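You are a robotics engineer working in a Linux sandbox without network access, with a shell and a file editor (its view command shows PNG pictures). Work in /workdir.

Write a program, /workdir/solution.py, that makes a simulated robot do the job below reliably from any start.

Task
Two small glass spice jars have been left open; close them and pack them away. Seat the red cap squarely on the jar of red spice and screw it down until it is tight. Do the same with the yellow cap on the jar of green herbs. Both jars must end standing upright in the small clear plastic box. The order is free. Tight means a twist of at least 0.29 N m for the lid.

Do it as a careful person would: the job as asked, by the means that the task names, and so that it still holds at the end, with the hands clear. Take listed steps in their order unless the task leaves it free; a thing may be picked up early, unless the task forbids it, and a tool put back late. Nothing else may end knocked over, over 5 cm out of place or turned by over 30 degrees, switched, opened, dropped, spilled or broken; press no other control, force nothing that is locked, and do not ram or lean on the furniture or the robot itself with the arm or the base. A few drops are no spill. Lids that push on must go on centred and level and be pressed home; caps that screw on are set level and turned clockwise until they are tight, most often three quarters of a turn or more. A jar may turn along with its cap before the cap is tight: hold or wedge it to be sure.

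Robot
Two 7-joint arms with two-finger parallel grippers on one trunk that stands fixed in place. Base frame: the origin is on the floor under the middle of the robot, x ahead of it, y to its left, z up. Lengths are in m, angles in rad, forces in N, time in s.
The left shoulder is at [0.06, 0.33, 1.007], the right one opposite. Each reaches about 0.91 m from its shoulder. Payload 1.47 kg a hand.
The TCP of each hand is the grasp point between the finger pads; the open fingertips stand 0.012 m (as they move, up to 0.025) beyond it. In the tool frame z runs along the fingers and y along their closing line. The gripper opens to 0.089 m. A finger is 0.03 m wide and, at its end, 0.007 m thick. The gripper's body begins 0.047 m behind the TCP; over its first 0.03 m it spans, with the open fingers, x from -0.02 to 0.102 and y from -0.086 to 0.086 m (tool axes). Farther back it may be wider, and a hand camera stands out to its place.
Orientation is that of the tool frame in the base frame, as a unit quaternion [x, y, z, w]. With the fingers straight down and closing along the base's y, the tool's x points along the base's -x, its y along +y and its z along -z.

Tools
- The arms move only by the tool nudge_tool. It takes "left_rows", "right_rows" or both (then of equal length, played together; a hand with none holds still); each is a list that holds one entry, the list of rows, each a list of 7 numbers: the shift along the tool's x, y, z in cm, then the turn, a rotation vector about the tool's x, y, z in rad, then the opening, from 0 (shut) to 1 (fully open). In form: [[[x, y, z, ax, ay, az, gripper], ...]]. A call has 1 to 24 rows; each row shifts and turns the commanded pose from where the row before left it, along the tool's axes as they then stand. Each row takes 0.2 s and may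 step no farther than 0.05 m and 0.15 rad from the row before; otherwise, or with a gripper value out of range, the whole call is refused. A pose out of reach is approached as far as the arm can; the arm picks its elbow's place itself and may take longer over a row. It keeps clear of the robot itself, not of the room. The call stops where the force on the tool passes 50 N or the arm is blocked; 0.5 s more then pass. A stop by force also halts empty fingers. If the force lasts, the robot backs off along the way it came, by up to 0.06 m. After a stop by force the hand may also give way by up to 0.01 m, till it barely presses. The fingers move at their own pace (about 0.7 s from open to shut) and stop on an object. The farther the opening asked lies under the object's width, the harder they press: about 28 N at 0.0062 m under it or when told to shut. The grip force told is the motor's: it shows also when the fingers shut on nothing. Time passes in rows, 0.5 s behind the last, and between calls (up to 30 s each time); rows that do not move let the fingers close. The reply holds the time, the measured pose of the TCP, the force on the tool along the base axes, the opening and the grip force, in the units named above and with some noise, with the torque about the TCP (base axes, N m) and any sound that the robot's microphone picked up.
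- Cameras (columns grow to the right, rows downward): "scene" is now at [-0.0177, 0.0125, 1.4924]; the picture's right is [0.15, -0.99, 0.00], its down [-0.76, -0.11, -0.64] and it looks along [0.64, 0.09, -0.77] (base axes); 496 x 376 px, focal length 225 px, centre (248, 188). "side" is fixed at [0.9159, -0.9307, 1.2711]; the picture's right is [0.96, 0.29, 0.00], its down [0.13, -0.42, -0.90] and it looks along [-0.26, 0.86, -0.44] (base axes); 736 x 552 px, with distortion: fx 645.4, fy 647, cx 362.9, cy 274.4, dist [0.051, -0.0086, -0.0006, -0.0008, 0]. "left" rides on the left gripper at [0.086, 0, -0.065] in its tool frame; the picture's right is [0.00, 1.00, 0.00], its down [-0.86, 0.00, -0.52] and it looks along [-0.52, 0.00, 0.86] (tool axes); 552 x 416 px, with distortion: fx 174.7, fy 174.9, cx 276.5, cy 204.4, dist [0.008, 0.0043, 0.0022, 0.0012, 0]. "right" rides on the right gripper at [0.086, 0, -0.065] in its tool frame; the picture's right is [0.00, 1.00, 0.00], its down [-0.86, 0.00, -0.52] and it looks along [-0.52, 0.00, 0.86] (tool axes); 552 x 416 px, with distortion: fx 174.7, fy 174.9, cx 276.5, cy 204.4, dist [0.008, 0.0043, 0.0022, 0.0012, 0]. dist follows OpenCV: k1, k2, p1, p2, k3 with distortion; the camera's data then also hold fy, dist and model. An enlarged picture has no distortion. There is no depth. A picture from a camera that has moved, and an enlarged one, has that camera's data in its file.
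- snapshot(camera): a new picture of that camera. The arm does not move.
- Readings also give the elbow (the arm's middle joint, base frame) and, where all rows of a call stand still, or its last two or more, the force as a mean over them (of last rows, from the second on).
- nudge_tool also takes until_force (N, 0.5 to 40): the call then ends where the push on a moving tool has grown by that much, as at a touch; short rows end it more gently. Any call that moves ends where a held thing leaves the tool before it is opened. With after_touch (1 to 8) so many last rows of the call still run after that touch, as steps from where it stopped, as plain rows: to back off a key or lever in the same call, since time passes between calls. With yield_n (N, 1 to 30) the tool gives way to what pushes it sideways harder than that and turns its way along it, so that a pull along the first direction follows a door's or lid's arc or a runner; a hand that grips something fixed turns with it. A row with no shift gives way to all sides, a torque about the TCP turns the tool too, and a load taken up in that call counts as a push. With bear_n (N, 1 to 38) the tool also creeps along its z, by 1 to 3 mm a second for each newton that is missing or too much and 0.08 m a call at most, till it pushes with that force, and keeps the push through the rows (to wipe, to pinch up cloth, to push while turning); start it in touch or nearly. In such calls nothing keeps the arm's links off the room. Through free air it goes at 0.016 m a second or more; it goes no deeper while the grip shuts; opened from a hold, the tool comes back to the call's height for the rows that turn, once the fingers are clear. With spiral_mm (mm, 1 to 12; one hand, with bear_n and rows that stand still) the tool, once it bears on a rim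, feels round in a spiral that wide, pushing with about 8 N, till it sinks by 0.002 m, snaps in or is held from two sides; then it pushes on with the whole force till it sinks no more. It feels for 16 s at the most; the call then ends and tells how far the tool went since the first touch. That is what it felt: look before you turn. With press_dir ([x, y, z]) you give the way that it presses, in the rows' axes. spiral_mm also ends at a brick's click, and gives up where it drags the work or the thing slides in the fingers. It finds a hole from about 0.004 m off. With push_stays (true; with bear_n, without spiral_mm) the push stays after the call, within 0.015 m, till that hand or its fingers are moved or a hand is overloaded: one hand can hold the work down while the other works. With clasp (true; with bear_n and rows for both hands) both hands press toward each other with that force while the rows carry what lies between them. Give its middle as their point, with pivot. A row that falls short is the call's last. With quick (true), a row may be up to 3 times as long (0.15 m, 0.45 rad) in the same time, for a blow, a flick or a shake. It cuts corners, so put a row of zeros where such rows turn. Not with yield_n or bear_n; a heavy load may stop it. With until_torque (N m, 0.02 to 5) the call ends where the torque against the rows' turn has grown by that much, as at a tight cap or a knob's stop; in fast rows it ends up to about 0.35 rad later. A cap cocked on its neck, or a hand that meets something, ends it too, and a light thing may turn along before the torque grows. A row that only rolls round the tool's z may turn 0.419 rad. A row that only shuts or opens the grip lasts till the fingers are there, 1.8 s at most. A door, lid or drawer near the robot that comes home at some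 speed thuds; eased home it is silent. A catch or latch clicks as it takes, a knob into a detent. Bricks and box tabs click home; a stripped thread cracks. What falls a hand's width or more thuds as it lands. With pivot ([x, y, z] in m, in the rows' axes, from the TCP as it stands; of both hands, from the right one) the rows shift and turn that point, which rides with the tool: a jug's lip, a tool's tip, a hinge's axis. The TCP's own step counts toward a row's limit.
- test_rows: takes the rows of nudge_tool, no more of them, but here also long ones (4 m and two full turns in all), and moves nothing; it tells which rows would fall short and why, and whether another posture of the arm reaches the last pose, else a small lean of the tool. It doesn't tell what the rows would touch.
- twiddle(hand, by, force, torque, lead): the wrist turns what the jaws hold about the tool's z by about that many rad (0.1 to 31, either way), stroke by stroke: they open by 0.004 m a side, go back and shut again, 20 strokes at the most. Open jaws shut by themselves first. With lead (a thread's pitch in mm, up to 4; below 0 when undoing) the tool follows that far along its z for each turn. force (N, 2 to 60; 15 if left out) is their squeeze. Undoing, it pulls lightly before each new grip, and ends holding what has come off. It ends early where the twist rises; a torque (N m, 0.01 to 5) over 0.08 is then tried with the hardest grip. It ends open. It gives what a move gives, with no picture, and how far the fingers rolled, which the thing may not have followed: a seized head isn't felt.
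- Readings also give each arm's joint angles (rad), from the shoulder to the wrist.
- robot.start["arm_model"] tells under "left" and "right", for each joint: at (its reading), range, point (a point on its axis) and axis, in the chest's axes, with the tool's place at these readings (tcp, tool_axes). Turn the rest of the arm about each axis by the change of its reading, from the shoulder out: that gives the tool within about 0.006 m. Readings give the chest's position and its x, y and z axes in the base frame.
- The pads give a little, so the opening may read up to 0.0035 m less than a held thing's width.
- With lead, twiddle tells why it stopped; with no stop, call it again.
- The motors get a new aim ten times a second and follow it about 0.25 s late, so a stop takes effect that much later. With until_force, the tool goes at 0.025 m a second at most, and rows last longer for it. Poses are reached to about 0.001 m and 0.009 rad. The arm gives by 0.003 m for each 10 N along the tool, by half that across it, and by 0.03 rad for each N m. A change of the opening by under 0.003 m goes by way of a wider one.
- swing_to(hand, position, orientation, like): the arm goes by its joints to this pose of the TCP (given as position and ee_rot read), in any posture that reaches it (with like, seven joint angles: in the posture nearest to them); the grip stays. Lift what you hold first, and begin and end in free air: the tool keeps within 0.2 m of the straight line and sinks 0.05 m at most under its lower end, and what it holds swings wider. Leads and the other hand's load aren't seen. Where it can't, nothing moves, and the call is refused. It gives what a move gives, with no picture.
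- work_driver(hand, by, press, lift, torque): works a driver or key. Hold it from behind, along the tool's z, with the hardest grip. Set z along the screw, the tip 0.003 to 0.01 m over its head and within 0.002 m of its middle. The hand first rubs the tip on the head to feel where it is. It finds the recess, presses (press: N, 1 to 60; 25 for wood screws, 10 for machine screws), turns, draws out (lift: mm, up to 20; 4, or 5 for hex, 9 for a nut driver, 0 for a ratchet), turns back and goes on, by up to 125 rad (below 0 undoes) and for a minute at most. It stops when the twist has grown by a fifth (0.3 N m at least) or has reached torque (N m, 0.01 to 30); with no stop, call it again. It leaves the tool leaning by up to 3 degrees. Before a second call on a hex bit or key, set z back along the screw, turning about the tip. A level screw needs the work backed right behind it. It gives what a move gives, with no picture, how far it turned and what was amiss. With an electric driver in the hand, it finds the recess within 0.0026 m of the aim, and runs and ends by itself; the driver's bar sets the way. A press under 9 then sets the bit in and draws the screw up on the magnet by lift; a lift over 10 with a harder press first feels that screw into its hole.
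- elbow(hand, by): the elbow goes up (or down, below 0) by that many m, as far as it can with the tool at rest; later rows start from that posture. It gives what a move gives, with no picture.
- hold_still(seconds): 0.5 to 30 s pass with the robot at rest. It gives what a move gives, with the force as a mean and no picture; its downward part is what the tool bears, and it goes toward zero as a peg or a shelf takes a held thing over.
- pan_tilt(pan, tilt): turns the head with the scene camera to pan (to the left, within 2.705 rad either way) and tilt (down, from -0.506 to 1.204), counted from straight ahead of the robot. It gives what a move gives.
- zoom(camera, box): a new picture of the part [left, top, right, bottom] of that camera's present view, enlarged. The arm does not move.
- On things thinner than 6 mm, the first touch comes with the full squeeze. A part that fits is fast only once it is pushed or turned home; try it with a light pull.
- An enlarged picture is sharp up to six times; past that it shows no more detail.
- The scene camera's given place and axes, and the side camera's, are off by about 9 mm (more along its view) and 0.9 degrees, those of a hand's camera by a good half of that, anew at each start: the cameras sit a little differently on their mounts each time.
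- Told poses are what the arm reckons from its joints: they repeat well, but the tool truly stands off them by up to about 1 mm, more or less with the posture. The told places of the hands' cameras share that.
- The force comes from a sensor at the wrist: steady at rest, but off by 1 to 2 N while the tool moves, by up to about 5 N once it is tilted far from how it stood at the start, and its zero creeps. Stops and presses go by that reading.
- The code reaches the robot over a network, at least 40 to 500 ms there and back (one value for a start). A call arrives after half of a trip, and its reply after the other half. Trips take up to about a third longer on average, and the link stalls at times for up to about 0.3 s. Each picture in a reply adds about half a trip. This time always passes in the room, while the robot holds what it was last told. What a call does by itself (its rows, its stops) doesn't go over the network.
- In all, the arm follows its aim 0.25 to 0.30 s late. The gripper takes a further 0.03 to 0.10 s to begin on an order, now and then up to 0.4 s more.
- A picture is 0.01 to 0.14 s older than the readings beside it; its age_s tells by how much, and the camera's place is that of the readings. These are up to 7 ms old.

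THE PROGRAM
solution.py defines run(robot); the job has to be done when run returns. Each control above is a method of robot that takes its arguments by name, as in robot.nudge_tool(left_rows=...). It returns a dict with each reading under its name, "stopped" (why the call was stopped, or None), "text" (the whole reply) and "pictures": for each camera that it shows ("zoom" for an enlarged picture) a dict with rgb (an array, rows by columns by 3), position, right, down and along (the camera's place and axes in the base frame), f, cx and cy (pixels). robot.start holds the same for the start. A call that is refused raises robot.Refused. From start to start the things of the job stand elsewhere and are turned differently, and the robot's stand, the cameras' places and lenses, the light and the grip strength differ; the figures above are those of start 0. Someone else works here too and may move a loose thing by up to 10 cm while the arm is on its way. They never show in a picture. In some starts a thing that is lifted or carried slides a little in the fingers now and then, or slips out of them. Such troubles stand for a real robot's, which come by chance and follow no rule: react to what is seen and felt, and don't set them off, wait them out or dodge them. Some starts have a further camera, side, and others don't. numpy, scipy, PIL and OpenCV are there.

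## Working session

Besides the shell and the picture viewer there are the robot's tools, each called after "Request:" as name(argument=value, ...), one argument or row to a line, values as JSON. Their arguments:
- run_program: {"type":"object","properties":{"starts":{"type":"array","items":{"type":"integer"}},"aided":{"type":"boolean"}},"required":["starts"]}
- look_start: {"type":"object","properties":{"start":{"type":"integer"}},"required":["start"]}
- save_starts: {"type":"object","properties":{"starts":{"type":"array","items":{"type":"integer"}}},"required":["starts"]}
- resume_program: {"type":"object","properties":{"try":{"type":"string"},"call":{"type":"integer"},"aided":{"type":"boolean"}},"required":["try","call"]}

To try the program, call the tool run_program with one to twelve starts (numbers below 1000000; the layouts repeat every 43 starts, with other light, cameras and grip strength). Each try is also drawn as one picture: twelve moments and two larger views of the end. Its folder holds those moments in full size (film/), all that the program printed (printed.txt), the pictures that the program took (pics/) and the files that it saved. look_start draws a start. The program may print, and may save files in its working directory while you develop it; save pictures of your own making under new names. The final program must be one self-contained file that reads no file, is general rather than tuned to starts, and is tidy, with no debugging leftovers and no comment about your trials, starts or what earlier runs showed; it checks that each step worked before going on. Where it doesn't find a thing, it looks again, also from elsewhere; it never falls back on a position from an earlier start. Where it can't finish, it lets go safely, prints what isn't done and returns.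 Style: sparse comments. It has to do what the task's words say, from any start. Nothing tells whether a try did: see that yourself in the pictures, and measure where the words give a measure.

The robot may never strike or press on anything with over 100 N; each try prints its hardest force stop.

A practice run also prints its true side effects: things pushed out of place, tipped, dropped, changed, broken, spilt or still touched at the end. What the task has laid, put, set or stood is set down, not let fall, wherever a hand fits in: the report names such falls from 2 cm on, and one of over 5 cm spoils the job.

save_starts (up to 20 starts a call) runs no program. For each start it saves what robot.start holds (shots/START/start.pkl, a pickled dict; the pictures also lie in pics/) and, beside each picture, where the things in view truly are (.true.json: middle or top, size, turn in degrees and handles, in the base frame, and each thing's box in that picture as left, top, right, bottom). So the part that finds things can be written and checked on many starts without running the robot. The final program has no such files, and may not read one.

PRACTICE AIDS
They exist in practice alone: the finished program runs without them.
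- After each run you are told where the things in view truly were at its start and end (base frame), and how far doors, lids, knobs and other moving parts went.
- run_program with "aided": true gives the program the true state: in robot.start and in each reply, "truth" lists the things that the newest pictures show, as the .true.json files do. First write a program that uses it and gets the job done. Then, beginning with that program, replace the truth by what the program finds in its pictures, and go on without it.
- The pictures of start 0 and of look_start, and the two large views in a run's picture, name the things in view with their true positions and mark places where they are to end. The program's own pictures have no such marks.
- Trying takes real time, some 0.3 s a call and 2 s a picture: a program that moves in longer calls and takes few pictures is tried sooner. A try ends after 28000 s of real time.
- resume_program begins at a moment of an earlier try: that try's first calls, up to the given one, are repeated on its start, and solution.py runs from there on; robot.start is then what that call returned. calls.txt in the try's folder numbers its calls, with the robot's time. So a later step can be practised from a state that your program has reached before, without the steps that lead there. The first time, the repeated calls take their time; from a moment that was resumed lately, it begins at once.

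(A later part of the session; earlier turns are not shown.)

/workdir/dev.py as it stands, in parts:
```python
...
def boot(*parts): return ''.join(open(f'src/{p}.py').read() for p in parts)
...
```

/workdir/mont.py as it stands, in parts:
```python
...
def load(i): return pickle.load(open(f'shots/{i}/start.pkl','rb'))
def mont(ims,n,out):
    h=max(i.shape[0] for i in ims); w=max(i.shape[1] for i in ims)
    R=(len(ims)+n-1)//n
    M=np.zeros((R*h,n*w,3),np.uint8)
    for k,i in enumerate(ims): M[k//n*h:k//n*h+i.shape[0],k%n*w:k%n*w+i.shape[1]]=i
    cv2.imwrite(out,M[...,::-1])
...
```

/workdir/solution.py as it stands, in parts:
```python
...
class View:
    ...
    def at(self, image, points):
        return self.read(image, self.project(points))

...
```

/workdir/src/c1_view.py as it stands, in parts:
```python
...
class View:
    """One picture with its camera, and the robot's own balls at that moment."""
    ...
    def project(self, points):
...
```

```bash
cd /workdir && cat src/d_plan.py src/x_sv.py dev.py mont.py lay.py pm.py
```

```text
def apart(centres, radii, others, sizes):
    """Smallest gap between each stack of balls and the other balls."""
    others = np.broadcast_to(others, (1, *others.shape[-2:])) if others.ndim == 2 else others
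    square = (centres ** 2).sum(2)[:, :, None] + (others ** 2).sum(2)[:, None] - 2 * centres @ others.swapaxes(1, 2)
    return (np.sqrt(np.maximum(square, 0)) - radii[:, None] - sizes).min((1, 2))


def between(p0, R0, p1, R1):
    """Poses along straight moves, for stacks of poses."""
    angle = turn_of(R0.swapaxes(1, 2) @ R1)
    n = int(max(np.linalg.norm(p1 - p0, axis=1).max() / 0.025, np.linalg.norm(angle, axis=1).max() / 0.2)) + 1
    return [(p0 + t * (p1 - p0), R0 @ turn(t * angle)) for t in np.arange(1, n + 1) / n]


class Plan:
    def __init__(self, index, poses, postures, score):
        self.index, self.poses, self.postures, self.score = index, poses, postures, score


class Planner:
    """Finds postures and ways that keep an arm clear of the room, of itself and of the other arm."""

    LINKS, TRUNK = 25, 11
    MAST = np.array(line([-0.06, 0, 0.8], [-0.04, 0, 1.5], 12, 0.07))

    def __init__(self, room):
        self.room, self.random = room, np.random.default_rng(0)

    def clearance(self, arm, q, hand, skip=(), other=None):
        centres, radii = arm.balls(q, hand)
        links, trunk = self.LINKS, self.TRUNK
        gap = self.room.gap(centres[:, links:], radii[links:], skip, known_level=True)
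        gap = np.minimum(gap, self.room.gap(centres[:, 7:links], radii[7:links]) - 0.01)
        gap = np.minimum(gap, apart(centres[:, 7:], radii[7:], self.MAST[:, :3], self.MAST[:, 3]))
        gap = np.minimum(gap, apart(centres[:, 19:], radii[19:], centres[:, :trunk - 3], radii[:trunk - 3]))
        gap = np.minimum(gap, 0.8 - (np.abs(centres[..., 1]) + radii)[:, :links - 6].max(1))
        if other is not None:
            gap = np.minimum(gap, apart(centres[:, 7:links], radii[7:links], *other) - 0.01)
            gap = np.minimum(gap, apart(centres[:, links:], radii[links:], *other) + 0.012)
        return gap

    def ease(self, arm, q, hand, skip, other):
        """From 0 (just possible) to 1 (ample room all round)."""
        return np.minimum.reduce([self.clearance(arm, q, hand, skip, other) / 0.03, (arm.slack(q) - 0.06) / 0.4,
                                  (0.6485 - arm.stretch(q)) / 0.012, np.ones(len(q))])

    def plans(self, arm, paths, hand, liking=None, skip=(), other=None, from_here=False, tried=40):
        """Ways along the paths (lists of poses joined by straight moves), the best first."""
        P = np.array([[p for p, _ in path] for path in paths])
        A = np.array([[R for _, R in path] for path in paths])
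        liking = np.zeros(len(paths)) if liking is None else np.array(liking, float)
        legs = [[(P[:, 0], A[:, 0])]] + [between(P[:, k - 1], A[:, k - 1], P[:, k], A[:, k]) for k in range(1, P.shape[1])]
        room = np.ones(len(paths))
        for p, R in sum(legs, []):
            gap = self.room.gap(hand[:, :3] @ R.swapaxes(1, 2) + p[:, None], hand[:, 3], skip, known_level=True)
            wrist = np.linalg.norm(p - 0.247 * R[:, :, 2] - arm.shoulder, axis=1)
            room = np.minimum.reduce([room, gap / 0.03, (0.725 - wrist) / 0.012])
        index = np.argsort(-(room + liking))
        index = index[room[index] > 0][:None if from_here else tried]
        if not len(index):
            return []
        if from_here:
            q = np.tile(arm.q, (len(index), 1))
        else:
            seeds = max(16, 500 // len(index))
            q = self.random.uniform(0.8 * arm.low, 0.8 * arm.high, (len(index), seeds, 7))
            q[:, 0], q[:, 1:4] = arm.q, arm.q + self.random.normal(0, 0.5, (len(index), 3, 7))
            q, index = q.reshape(-1, 7), np.repeat(index, seeds)
        q, fine = arm.solve(q, P[index, 0], A[index, 0], 40)
        effort = 0.04 * np.linalg.norm((q - arm.q) * [1.5, 1.5, 1, 1, 0.7, 0.7, 0.4], axis=1)
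        ease, postures = np.where(fine, 1.0, -1.0), np.zeros((len(q), 0, 7))
        for k, leg in enumerate(legs):
            for p, R in leg:
                keep = np.argsort(-(np.minimum(ease, room[index]) + liking[index] - effort))
                keep = keep[ease[keep] > 0][:200 if k else None]
                if not len(keep):
                    return []
                q, index, effort, ease, postures = q[keep], index[keep], effort[keep], ease[keep], postures[keep]
                after, fine = arm.solve(q, p[index], R[index], 6)
                fine &= np.abs(after - q).max(1) < 0.45
                q = after
                ease = np.where(fine, np.minimum(ease, self.ease(arm, q, hand, skip, other)), -1)
            postures = np.concatenate([postures, q[:, None]], 1)
        score = ease + liking[index] - effort
        return [Plan(index[i], paths[index[i]], postures[i], score[i]) for i in np.argsort(-score) if ease[i] > 0]

    def route(self, arm, goal):
        """Postures that lead from the present one to the goal."""
        hand, other = np.vstack([hand_balls(arm.width), arm.load]), arm.other.shape()
        start = arm.q
        ends = self.clearance(arm, np.array([start, goal]), hand, other=other)

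        def free(a, b):
            q = np.linspace(a, b, int(np.abs(b - a).max() / 0.04) + 2)
            near = np.array([np.abs(q - start).max(1), np.abs(q - goal).max(1)])
            needed = np.minimum((ends[:, None] - 0.004 + 0.05 * near).min(0), 0.04)
            return all((self.clearance(arm, q[k::4], hand, other=other) > needed[k::4]).all() for k in range(min(4, len(q))))

        if free(start, goal):
            return [goal]
        vias = (start + goal) / 2 + self.random.normal(0, 1, (600, 7)) * np.linspace(0.15, 1.0, 600)[:, None]
        vias = vias[(arm.slack(vias) > 0.1) & (self.clearance(arm, vias, hand, other=other) > 0.05)]
        vias = vias[np.argsort(np.linalg.norm(vias - start, axis=1) + np.linalg.norm(vias - goal, axis=1))]
        outward, inward = [], []
        for via in vias[:200]:
            first, last = free(start, via), free(via, goal)
            if first and last:
                return [via, goal]
            outward += [via] * first
            inward += [via] * last
        for a in outward[:12]:
            for b in inward[:12]:
                if free(a, b):
                    return [a, b, goal]
        return None

    def travel(self, arm, plans):
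        """Bring the arm to the beginning of the best plan that it can get to."""
        for plan in plans[:6]:
            route = self.route(arm, plan.postures[0])
            if route:
                for a, b in zip([arm.q] + route, route):
                    for q in np.linspace(a, b, int(np.abs(b - a).max() / 1.3) + 2)[1:]:
                        arm.swing(q)
                return plan
        raise Failed(f"no clear way for the {arm.side} arm")

import pickle
class Room0:
    level=0.76
    def gap(self,c,r,skip=(),known_level=False):
        return (c[...,2]-r).min(1)-0.76-0.15
def proj(c,P):
    d=P-c['position']; z=d@c['along']
    return c['cx']+c['f']*(d@c['right'])/z, c['cy']+c['f']*(d@c['down'])/z, z
def run(robot):
    import time
    link=Link(robot); L,R=Arm(link,'left'),Arm(link,'right'); L.other,R.other=R,L
    pl=Planner(Room0()); log=[]
    G=np.stack(np.meshgrid(np.arange(0,1.2,0.01),np.arange(-1.2,1.0,0.01),[0.76],indexing='ij'),-1)[:,:,0]
    wood=np.zeros(G.shape[:2],bool)
    for cam in ('left','right','scene'):
        c=robot.start['pictures'][cam]; l=np.log(cv2.blur(c['rgb'].astype(np.float32)+4,(3,3))); a=l[...,0]-l[...,1]; b=l[...,1]-l[...,2]
        m=(a>0.45)&(a<0.95)&(b>0.1)&(b<0.55)&(l[...,0]>4)
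        u,v,z=proj(c,G); wood|=(cv2.remap(m.astype(np.uint8),u.astype(np.float32),v.astype(np.float32),0)>0)&(z>0)
    wood=ndimage.binary_opening(wood,iterations=3)
    def park(arm):
        s=np.sign(arm.shoulder[1])
        paths=[[(arm.shoulder+[x,s*y,z],facing(a,np.pi/2))] for x,y,z in((0.26,0.08,0.10),(0.3,0.12,0.12)) for a in np.arange(0,6.2,0.8)]
        pl.travel(arm,pl.plans(arm,paths,hand_balls(arm.width),other=arm.other.shape()))
    def shot(arm):
        r=link.call('snapshot',camera=arm.side)
        log.append(dict(side=arm.side,pic=r['pictures'][arm.side],shapes=[arm.shape(),arm.other.shape()],truth=r.get('truth'),p=arm.p,R=arm.R))
    for arm in (L,R):
        log.append(dict(side=arm.side,pic=robot.start['pictures'][arm.side],shapes=[arm.shape(),arm.other.shape()],truth=robot.start.get('truth'),p=arm.p,R=arm.R))
    for arm in (R,L):
        park(arm.other)
        d=np.linalg.norm((G-arm.shoulder)[...,:2],axis=2)
        c=G[wood&(d<0.82)].mean(0); rad=bearing(c-arm.shoulder); pass
        for az,pitch,dist in ((1.3,48,.40),(0,55,.42),(-1.3,48,.40),(np.pi,90,.38),(0,45,.40)):
            if pitch==45:
                cov=0
                for l in log:
                    v=View(l['pic'],own=l['shapes']); cov=cov+v.at(v.open,G)/np.linalg.norm(G-v.eye,axis=2)**3
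                cov=ndimage.uniform_filter(cov,9); cov[~(ndimage.binary_erosion(wood,iterations=5)&(d<0.85))]=1e9
                c=G.reshape(-1,3)[cov.argmin()]; rad=bearing(c-arm.shoulder)
            t=time.time(); paths=[];like=[]
            for da in (0,-.3,.3,-.6,.6):
                for dp in (0,-10,10):
                    for back in (0,0.06,0.12,0.2):
                        Rt=facing(rad+az+da,np.radians(pitch+dp))
                        paths.append([(c-back*heading(rad)-dist*Rt@GAZE-Rt@CAMERA,Rt)]); like.append(-abs(da)-abs(dp)/40-3*back)
            try: p=pl.travel(arm,pl.plans(arm,paths,hand_balls(arm.width),like,other=arm.other.shape()))
            except Failed as e: print(e); continue
            #print(round(like[p.index],2),round(p.score,2),np.round(arm.q,2),np.round(arm.q-p.postures[0],2),link.last['t'],round(time.time()-t,1))
            shot(arm)
    if 'side' in robot.start['pictures']:
        c=robot.start['pictures']['side']
        for t in robot.start['truth']:
            if t['name'].endswith('jar') and robot.start['head pan, tilt'][0]==0.19:
                u,w,z=proj(c,np.array(t['centre'])); k=c['f']*0.065/z
                robot.zoom(camera='side',box=[int(u-k*1.33),int(w-k),int(u+k*1.33),int(w+k)])
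    pickle.dump(log,open('sv.pkl','wb'))
import sys,time,pickle,glob,os,json
from mont import mont
from lay import truth
def boot(*parts): return ''.join(open(f'src/{p}.py').read() for p in parts)
def truths(log,n):
    o=truth(n%43); T={'paprika':o['paprika'][:2],'oregano':o['oregano'][:2],'box':o['box'],'yaw':o['yaw']}
    l={tuple(t['centre'][:2]) for e in log for t in e['truth'] or [] if t['name']=='lid'}|{tuple(p[:2]) for p in o['lids']}
    l=sorted(l,key=lambda p:p[1]); T['red'],T['yellow']=l[0],l[-1]
    return T
import pickle,sys,cv2
import numpy as np
def load(i): return pickle.load(open(f'shots/{i}/start.pkl','rb'))
def mont(ims,n,out):
    h=max(i.shape[0] for i in ims); w=max(i.shape[1] for i in ims)
    R=(len(ims)+n-1)//n
    M=np.zeros((R*h,n*w,3),np.uint8)
    for k,i in enumerate(ims): M[k//n*h:k//n*h+i.shape[0],k%n*w:k%n*w+i.shape[1]]=i
    cv2.imwrite(out,M[...,::-1])
if __name__=='__main__':
    cam=sys.argv[1]; ids=[int(a) for a in sys.argv[4:]]
    ims=[]
    for i in ids:
        im=load(i)['pictures'][cam]['rgb'].copy()
        cv2.putText(im,str(i),(5,20),0,0.7,(0,255,0),2); ims.append(im)
    mont(ims,int(sys.argv[2]),sys.argv[3])
import pickle,json,glob
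import numpy as np
def truth(i):
    th={}
    for f in glob.glob(f'shots/{i}/pics/*.true.json'):
        for t in json.load(open(f))['things']:
            p=t.get('centre',t.get('top'))
            th[(t['name'],tuple(p))]=t
    o={}
    lids=[]
    for (n,p),t in th.items():
        if n=='lid': lids.append(np.array(p))
        elif n=='food box': o['box']=np.array(p[:2]);o['yaw']=t['yaw']
        else: o[n.split()[0]]=np.array(p)
    lids.sort(key=lambda p:p[1])
    o['lids']=lids
    return o
if __name__=='__main__':
  for i in range(43):
    o=truth(i)
    if len(o['lids'])<2:
        if i==9: o['lids']=truth(52)['lids']
        else: print(i,o); continue
    r,y=o['lids']; d=(y-r)[:2]; a=np.arctan2(d[1],d[0])
    a0=np.radians(round((np.degrees(a)-88)/45)*45)
    R=np.array([[np.cos(a0),np.sin(a0)],[-np.sin(a0),np.cos(a0)]])
    T=lambda p:np.round(R@(p[:2]-r[:2]),3)
    dR=lambda p:round(float(np.hypot(p[0]-.06,p[1]+.33)),2)
    dL=lambda p:round(float(np.hypot(p[0]-.06,p[1]-.33)),2)
    print(i,int(np.degrees(a0)),'rob',T(np.zeros(2)),'y',T(y),'pap',T(o['paprika']),'ore',T(o['oregano']),'box',T(o['box']),int(o['yaw']-np.degrees(a0))%180,'| R',dR(o['paprika']),dR(o['oregano']),dR(r),dR(y),dR(o['box']),'L',dL(o['paprika']),dL(o['oregano']),'jj',round(float(np.linalg.norm(o['paprika']-o['oregano'])),3))
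import sys,cv2,glob
from mont import mont
d=sys.argv[1]; n=int(sys.argv[2]); ims=[]
for k in sys.argv[3:]:
    for f in sorted(glob.glob(f'{d}/pics/{k}*.png')):
        im=cv2.imread(f)[...,::-1].copy()
        if im.shape[1]>560: im=cv2.resize(im,(552,int(552*im.shape[0]/im.shape[1])),interpolation=cv2.INTER_AREA)
        cv2.putText(im,f.split('/')[-1][:-4],(5,20),0,0.6,(0,255,0),2); ims.append(im)
mont(ims,n,'v/a.png')
```

```bash
cd /workdir && python3 -c "
import pickle,cv2,numpy as np
from mont import mont
C=pickle.load(open('cache.pkl','rb'))
print({k:len(v[0]) for k,v in C.items()})
log,m,l,T=C[0]
print(T); print(log[3]['pic'].keys()); print(log[3]['truth'])
mont([e['pic']['rgb'] for e in log],4,'v/a.png')
"; cat src/x_base.py src/x_exp.py
```

```text
{0: 10, 1: 10, 12: 12, 13: 12, 20: 11, 25: 12, 27: 12, 3: 12, 33: 12, 39: 12}
{'paprika': array([0.527, 0.078]), 'oregano': array([0.521, 0.211]), 'box': array([ 0.917, -0.346]), 'yaw': -30.0, 'red': (0.643, -0.106), 'yellow': (0.431, 0.12)}
dict_keys(['position', 'right', 'down', 'along', 'f', 'cx', 'cy', 'fy', 'dist', 'model', 'age_s', 'rgb'])
[{'name': 'paprika jar', 'centre': [0.527, 0.078, 0.81], 'size': [0.043, 0.043, 0.1], 'yaw': -32.0, 'tilt': 0, 'foot_top_z': [0.76, 0.86]}, {'name': 'oregano jar', 'centre': [0.521, 0.211, 0.81], 'size': [0.043, 0.043, 0.1], 'yaw': -173.0, 'tilt': 0, 'foot_top_z': [0.76, 0.86]}, {'name': 'food box', 'top': [0.917, -0.346, 0.764], 'size': [0.13, 0.058], 'yaw': -30.0}, {'name': 'lid', 'centre': [0.431, 0.12, 0.769], 'size': [0.039, 0.039, 0.018], 'yaw': -45.0, 'tilt': 0, 'foot_top_z': [0.76, 0.778]}, {'name': 'lid', 'centre': [0.643, -0.106, 0.769], 'size': [0.039, 0.039, 0.018], 'yaw': -45.0, 'tilt': 0, 'foot_top_z': [0.76, 0.778]}, {'name': 'serving plate', 'centre': [0.619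, 0.371, 0.772], 'size': [0.27, 0.266, 0.025], 'yaw': -45.0, 'tilt': 0, 'foot_top_z': [0.76, 0.785]}]

import pickle
np.set_printoptions(precision=4,suppress=True,linewidth=200)
class H:
    def __init__(s,robot,side,st):
        s.robot,s.side,s.st=robot,side,st; s.C=Chain(robot.start,side); s.g=1.0
    p=property(lambda s:np.array(s.st['r'][s.side+'_position']))
    R=property(lambda s:Rotation.from_quat(s.st['r'][s.side+'_ee_rot']).as_matrix())
    q=property(lambda s:np.array(s.st['r'][s.side+'_joint angles']))
    w=property(lambda s:s.st['r'][s.side+'_gripper_width'])
    def show(s,r,tag=''):
        s.st['r']=r; h=s.side
        extra=[l for l in r['text'].split('\n') if not any(l.startswith(k) for k in ('t:','left_','right_','chest','head','truth')) and 'allow a turn' not in l]
        print(tag,h,r['t'],s.p,'F',r[h+'_force'],'T',r[h+'_ft_torque'],'w',s.w,r[h+'_gripper_force'],'q',s.q,r['stopped'],extra)
        return r
    def rows(s,rr,tag='',**k):
        return s.show(s.robot.nudge_tool(**{s.side+'_rows':[[[float(x) for x in r] for r in rr]]},**k),tag)
    def mk(s,p1,R1=None,step=0.04):
        p0,R0=s.p,s.R; R1=R0 if R1 is None else R1
        rv=turn_of(R0.T@R1)
        n=max(1,int(np.ceil(max(np.linalg.norm(p1-p0)/step,np.linalg.norm(rv)/0.14))))
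        return [[*(100*(R0@turn(rv*k/n)).T@(p1-p0)/n),*(rv/n),s.g] for k in range(n)]
    def move(s,p1,R1=None,step=0.04,tag='',**k):
        pred=s.q
        p0,R0=s.p,s.R;R2=R0 if R1 is None else R1
        for t in np.linspace(0,1,20)[1:]: pred,_=s.C.solve(pred,p0+t*(p1-p0),R0@turn(t*turn_of(R0.T@R2)))
        r=s.rows(s.mk(p1,R1,step),tag,**k); print('    pred err',s.q-pred[0],'pos',(s.p-p1)*1000); return r
    def grip(s,w):
        s.g=w/OPEN; return s.rows([[0,0,0,0,0,0,s.g]],'grip')
    def swing(s,p,R,like):
        return s.show(s.robot.swing_to(hand=s.side,position=[float(x) for x in p],orientation=[float(x) for x in Rotation.from_matrix(R).as_quat()],like=[float(x) for x in like]),'swing')
def tr(r,name,near=None):
    c=[t for t in r['truth'] if t['name'].startswith(name) and 'centre' in t]
    if near is not None: c.sort(key=lambda t:np.linalg.norm(np.array(t['centre'][:2])-near[:2]))
    return c[0]
def side(robot,p,size=0.1):
    c=robot.start['pictures']['side']; d=p-c['position']; z=d@c['along']
    u,w=c['cx']+c['f']*(d@c['right'])/z, c['cy']+c['f']*(d@c['down'])/z; k=c['f']*size/z
    return robot.zoom(camera='side',box=[max(0,int(u-k*1.33)),max(0,int(w-k)),min(736,int(u+k*1.33)),min(552,int(w+k))])
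def run(robot):
    st={'r':robot.start}; L,Rr=H(robot,'left',st),H(robot,'right',st)
    jar=np.array([0.46,0.12,0.76]); Rr.g=0.0; L.g=0
    def info(tag):
        r=robot.hold_still(seconds=0.5); st['r']=r
        l=tr(r,'lid',jar); j=tr(r,'oreg')
        print(tag,Rr.p,'F',r['right_force'],'T',r['right_ft_torque'],'w',Rr.w,l['centre'],l['tilt'],'jar',j['centre'],j['tilt'])
    def rows(rr,**k):
        r=robot.nudge_tool(right_rows=[[[float(x) for x in a] for a in rr]],**k); st['r']=r
        extra=[l for l in r['text'].split('\n') if not any(l.startswith(k) for k in ('t:','left_','right_','chest','head','truth','stopped in')) and 'allow a turn' not in l]
        if extra: print(r['t'],extra)
        return r
    az=np.radians(-75); D=facing(az+0.5,np.pi/2)
    for off,tilt in [(0.005,0),(0.0035,0),(0.0025,0),(-0.0025,0),(0.0015,0),(0,0.15)]:
        p=jar+off*heading(az); D2=D@turn([0,tilt,0]); c=0.015*(D[:,2]-D2[:,2])
        rows(Rr.mk(Rr.p+0.02*UP)); rows(Rr.mk(p+c+0.132*UP,D2)); rows(Rr.mk(p+c+0.132*UP,D2)); info(f'hover {off} {tilt}')
        rows(Rr.mk(p+c+0.105*UP,D2,step=0.002),until_force=2.5); info('  touch')
        rows([[0,0,0,0,0,0,0]]*6,bear_n=5); info('  bear')
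        if off==0.005:
            rows([[0,0,0,0,0,0,0]]*6,bear_n=6,spiral_mm=6); info('  spiral')
    robot.zoom(camera='left',box=[180,100,370,290])
```

View /workdir/v/a.png

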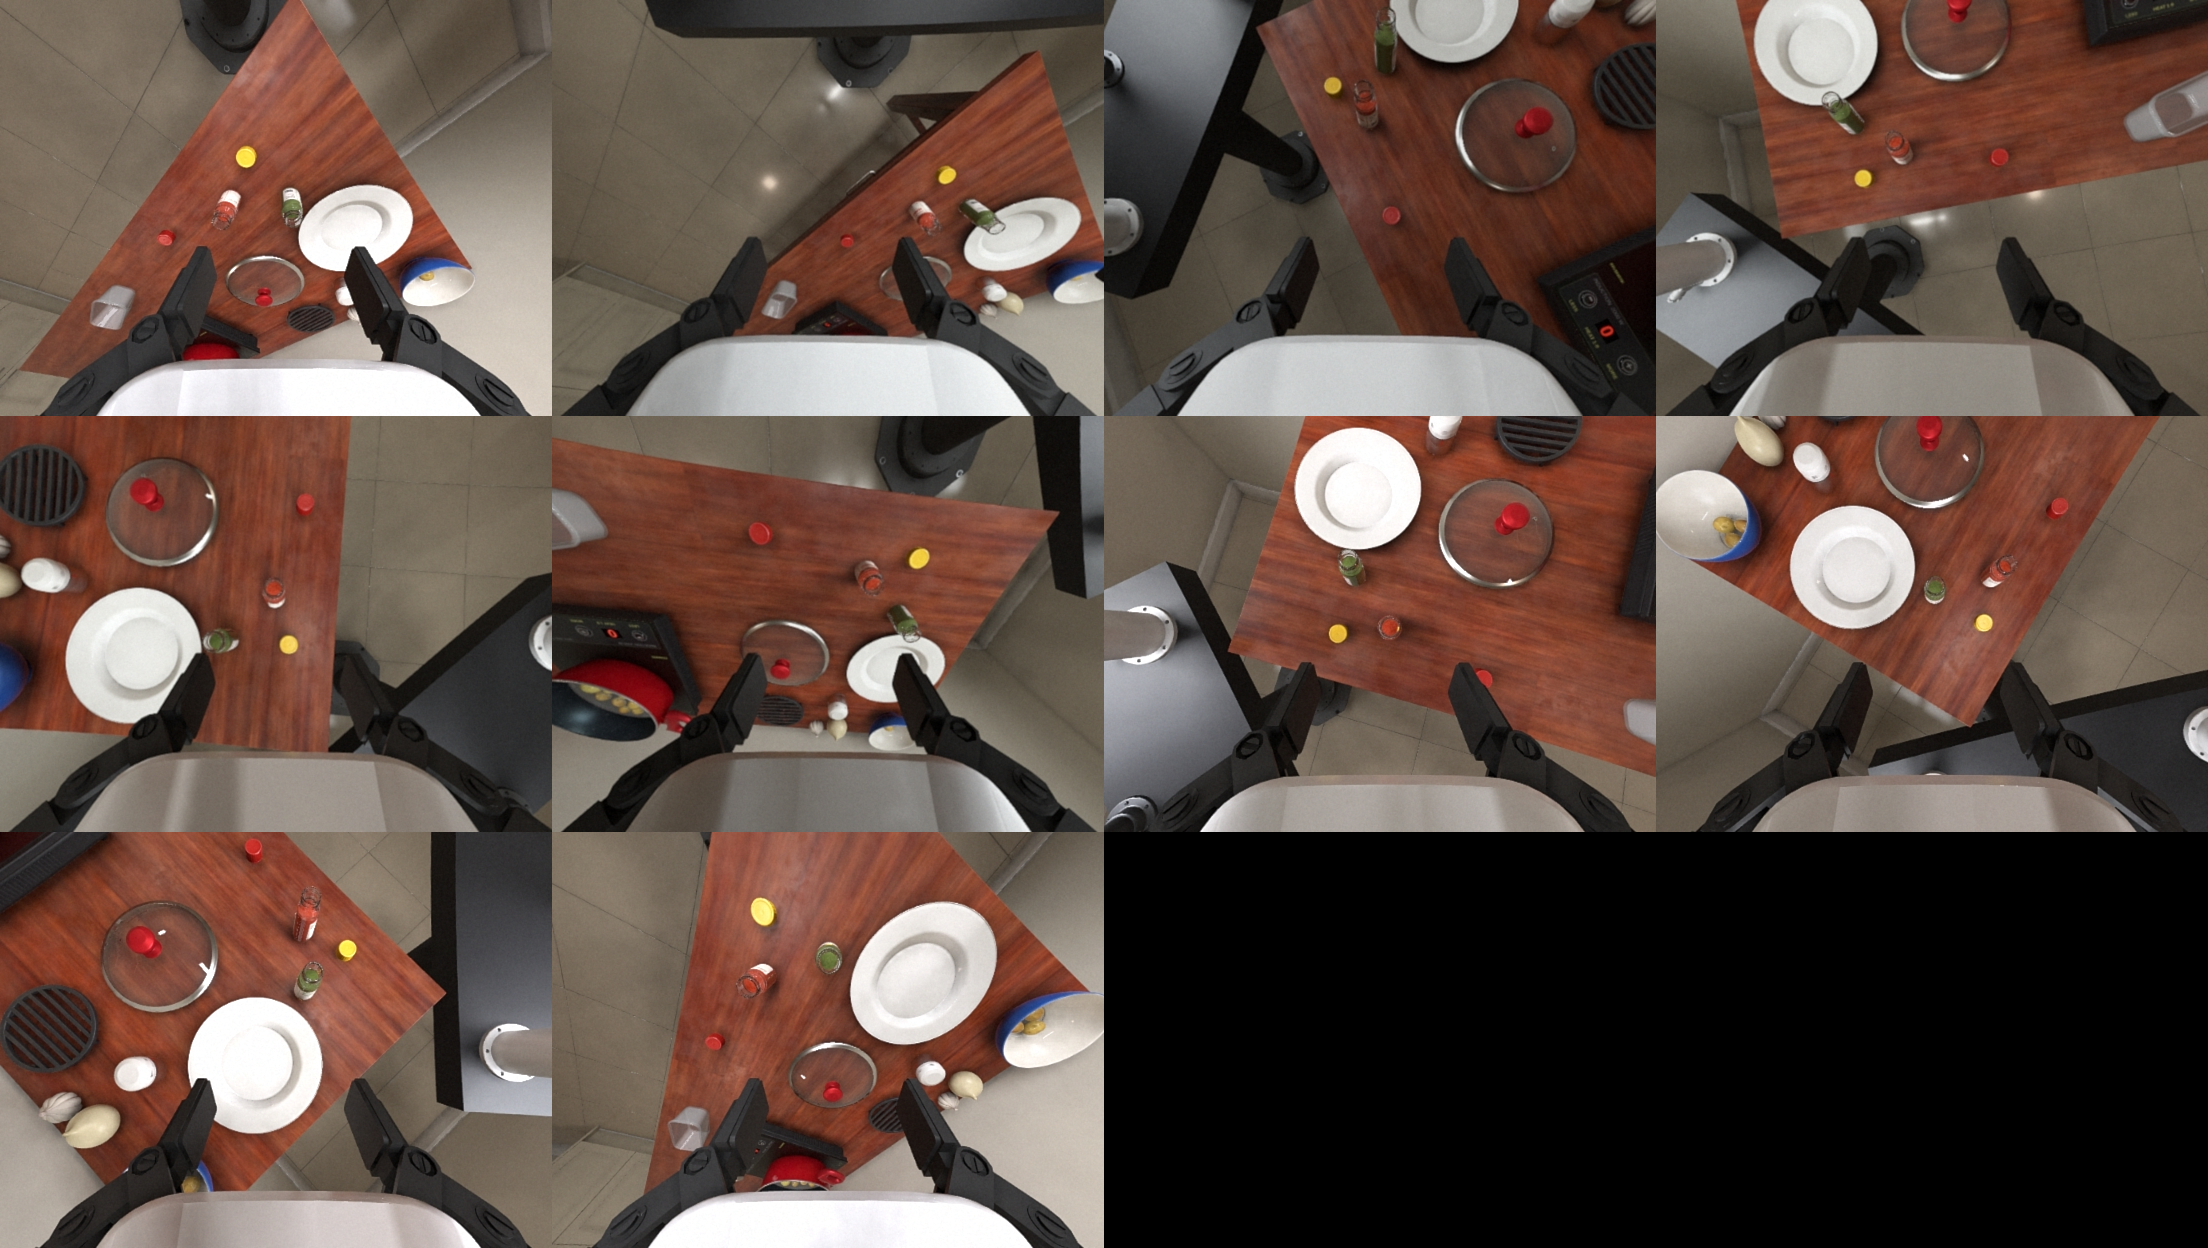

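View /workdir/start0/pics/000_side.png

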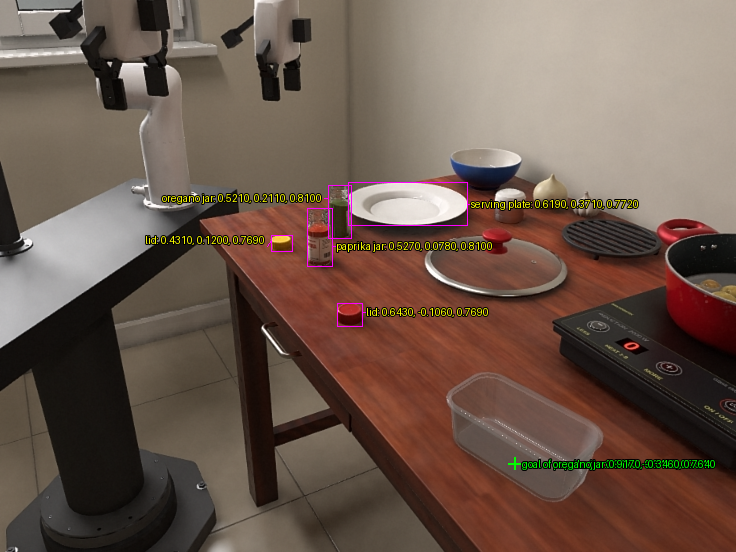

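```bash
cd /workdir && cat > t9.py <<'EOF'
from dev import *
exec(boot('a_kin','b_arm','c1_view'))
C=pickle.load(open('cache.pkl','rb'))
ims=[]
for n in (0,13,25,33):
    log,m,l,T=C[n]
    V=[View(e['pic'],e['side'],m[e['side']],e['shapes']) for e in log]
    for name in ('paprika','oregano'):
        P=np.array([*T[name],0.81]); row=[]
        for v in V:
            px=v.project(P); d=np.linalg.norm(P-v.eye)
            if v.at(v.open,P[None])[0]<0.9: continue
            k=175*0.075/((P-v.eye)@v.axes[:,2])
            M=np.array([[k/90,0,px[0]-k],[0,k/90,px[1]-k]])
            row.append(cv2.warpAffine(v.rgb,M,(180,180),flags=cv2.WARP_INVERSE_MAP|cv2.INTER_CUBIC).clip(0,255).astype(np.uint8))
        row=(row+[np.zeros((180,180,3),np.uint8)]*10)[:10]; ims+=row
mont(ims,10,'v/a.png')
EOF
python3 t9.py
```

```text
(no output)
```

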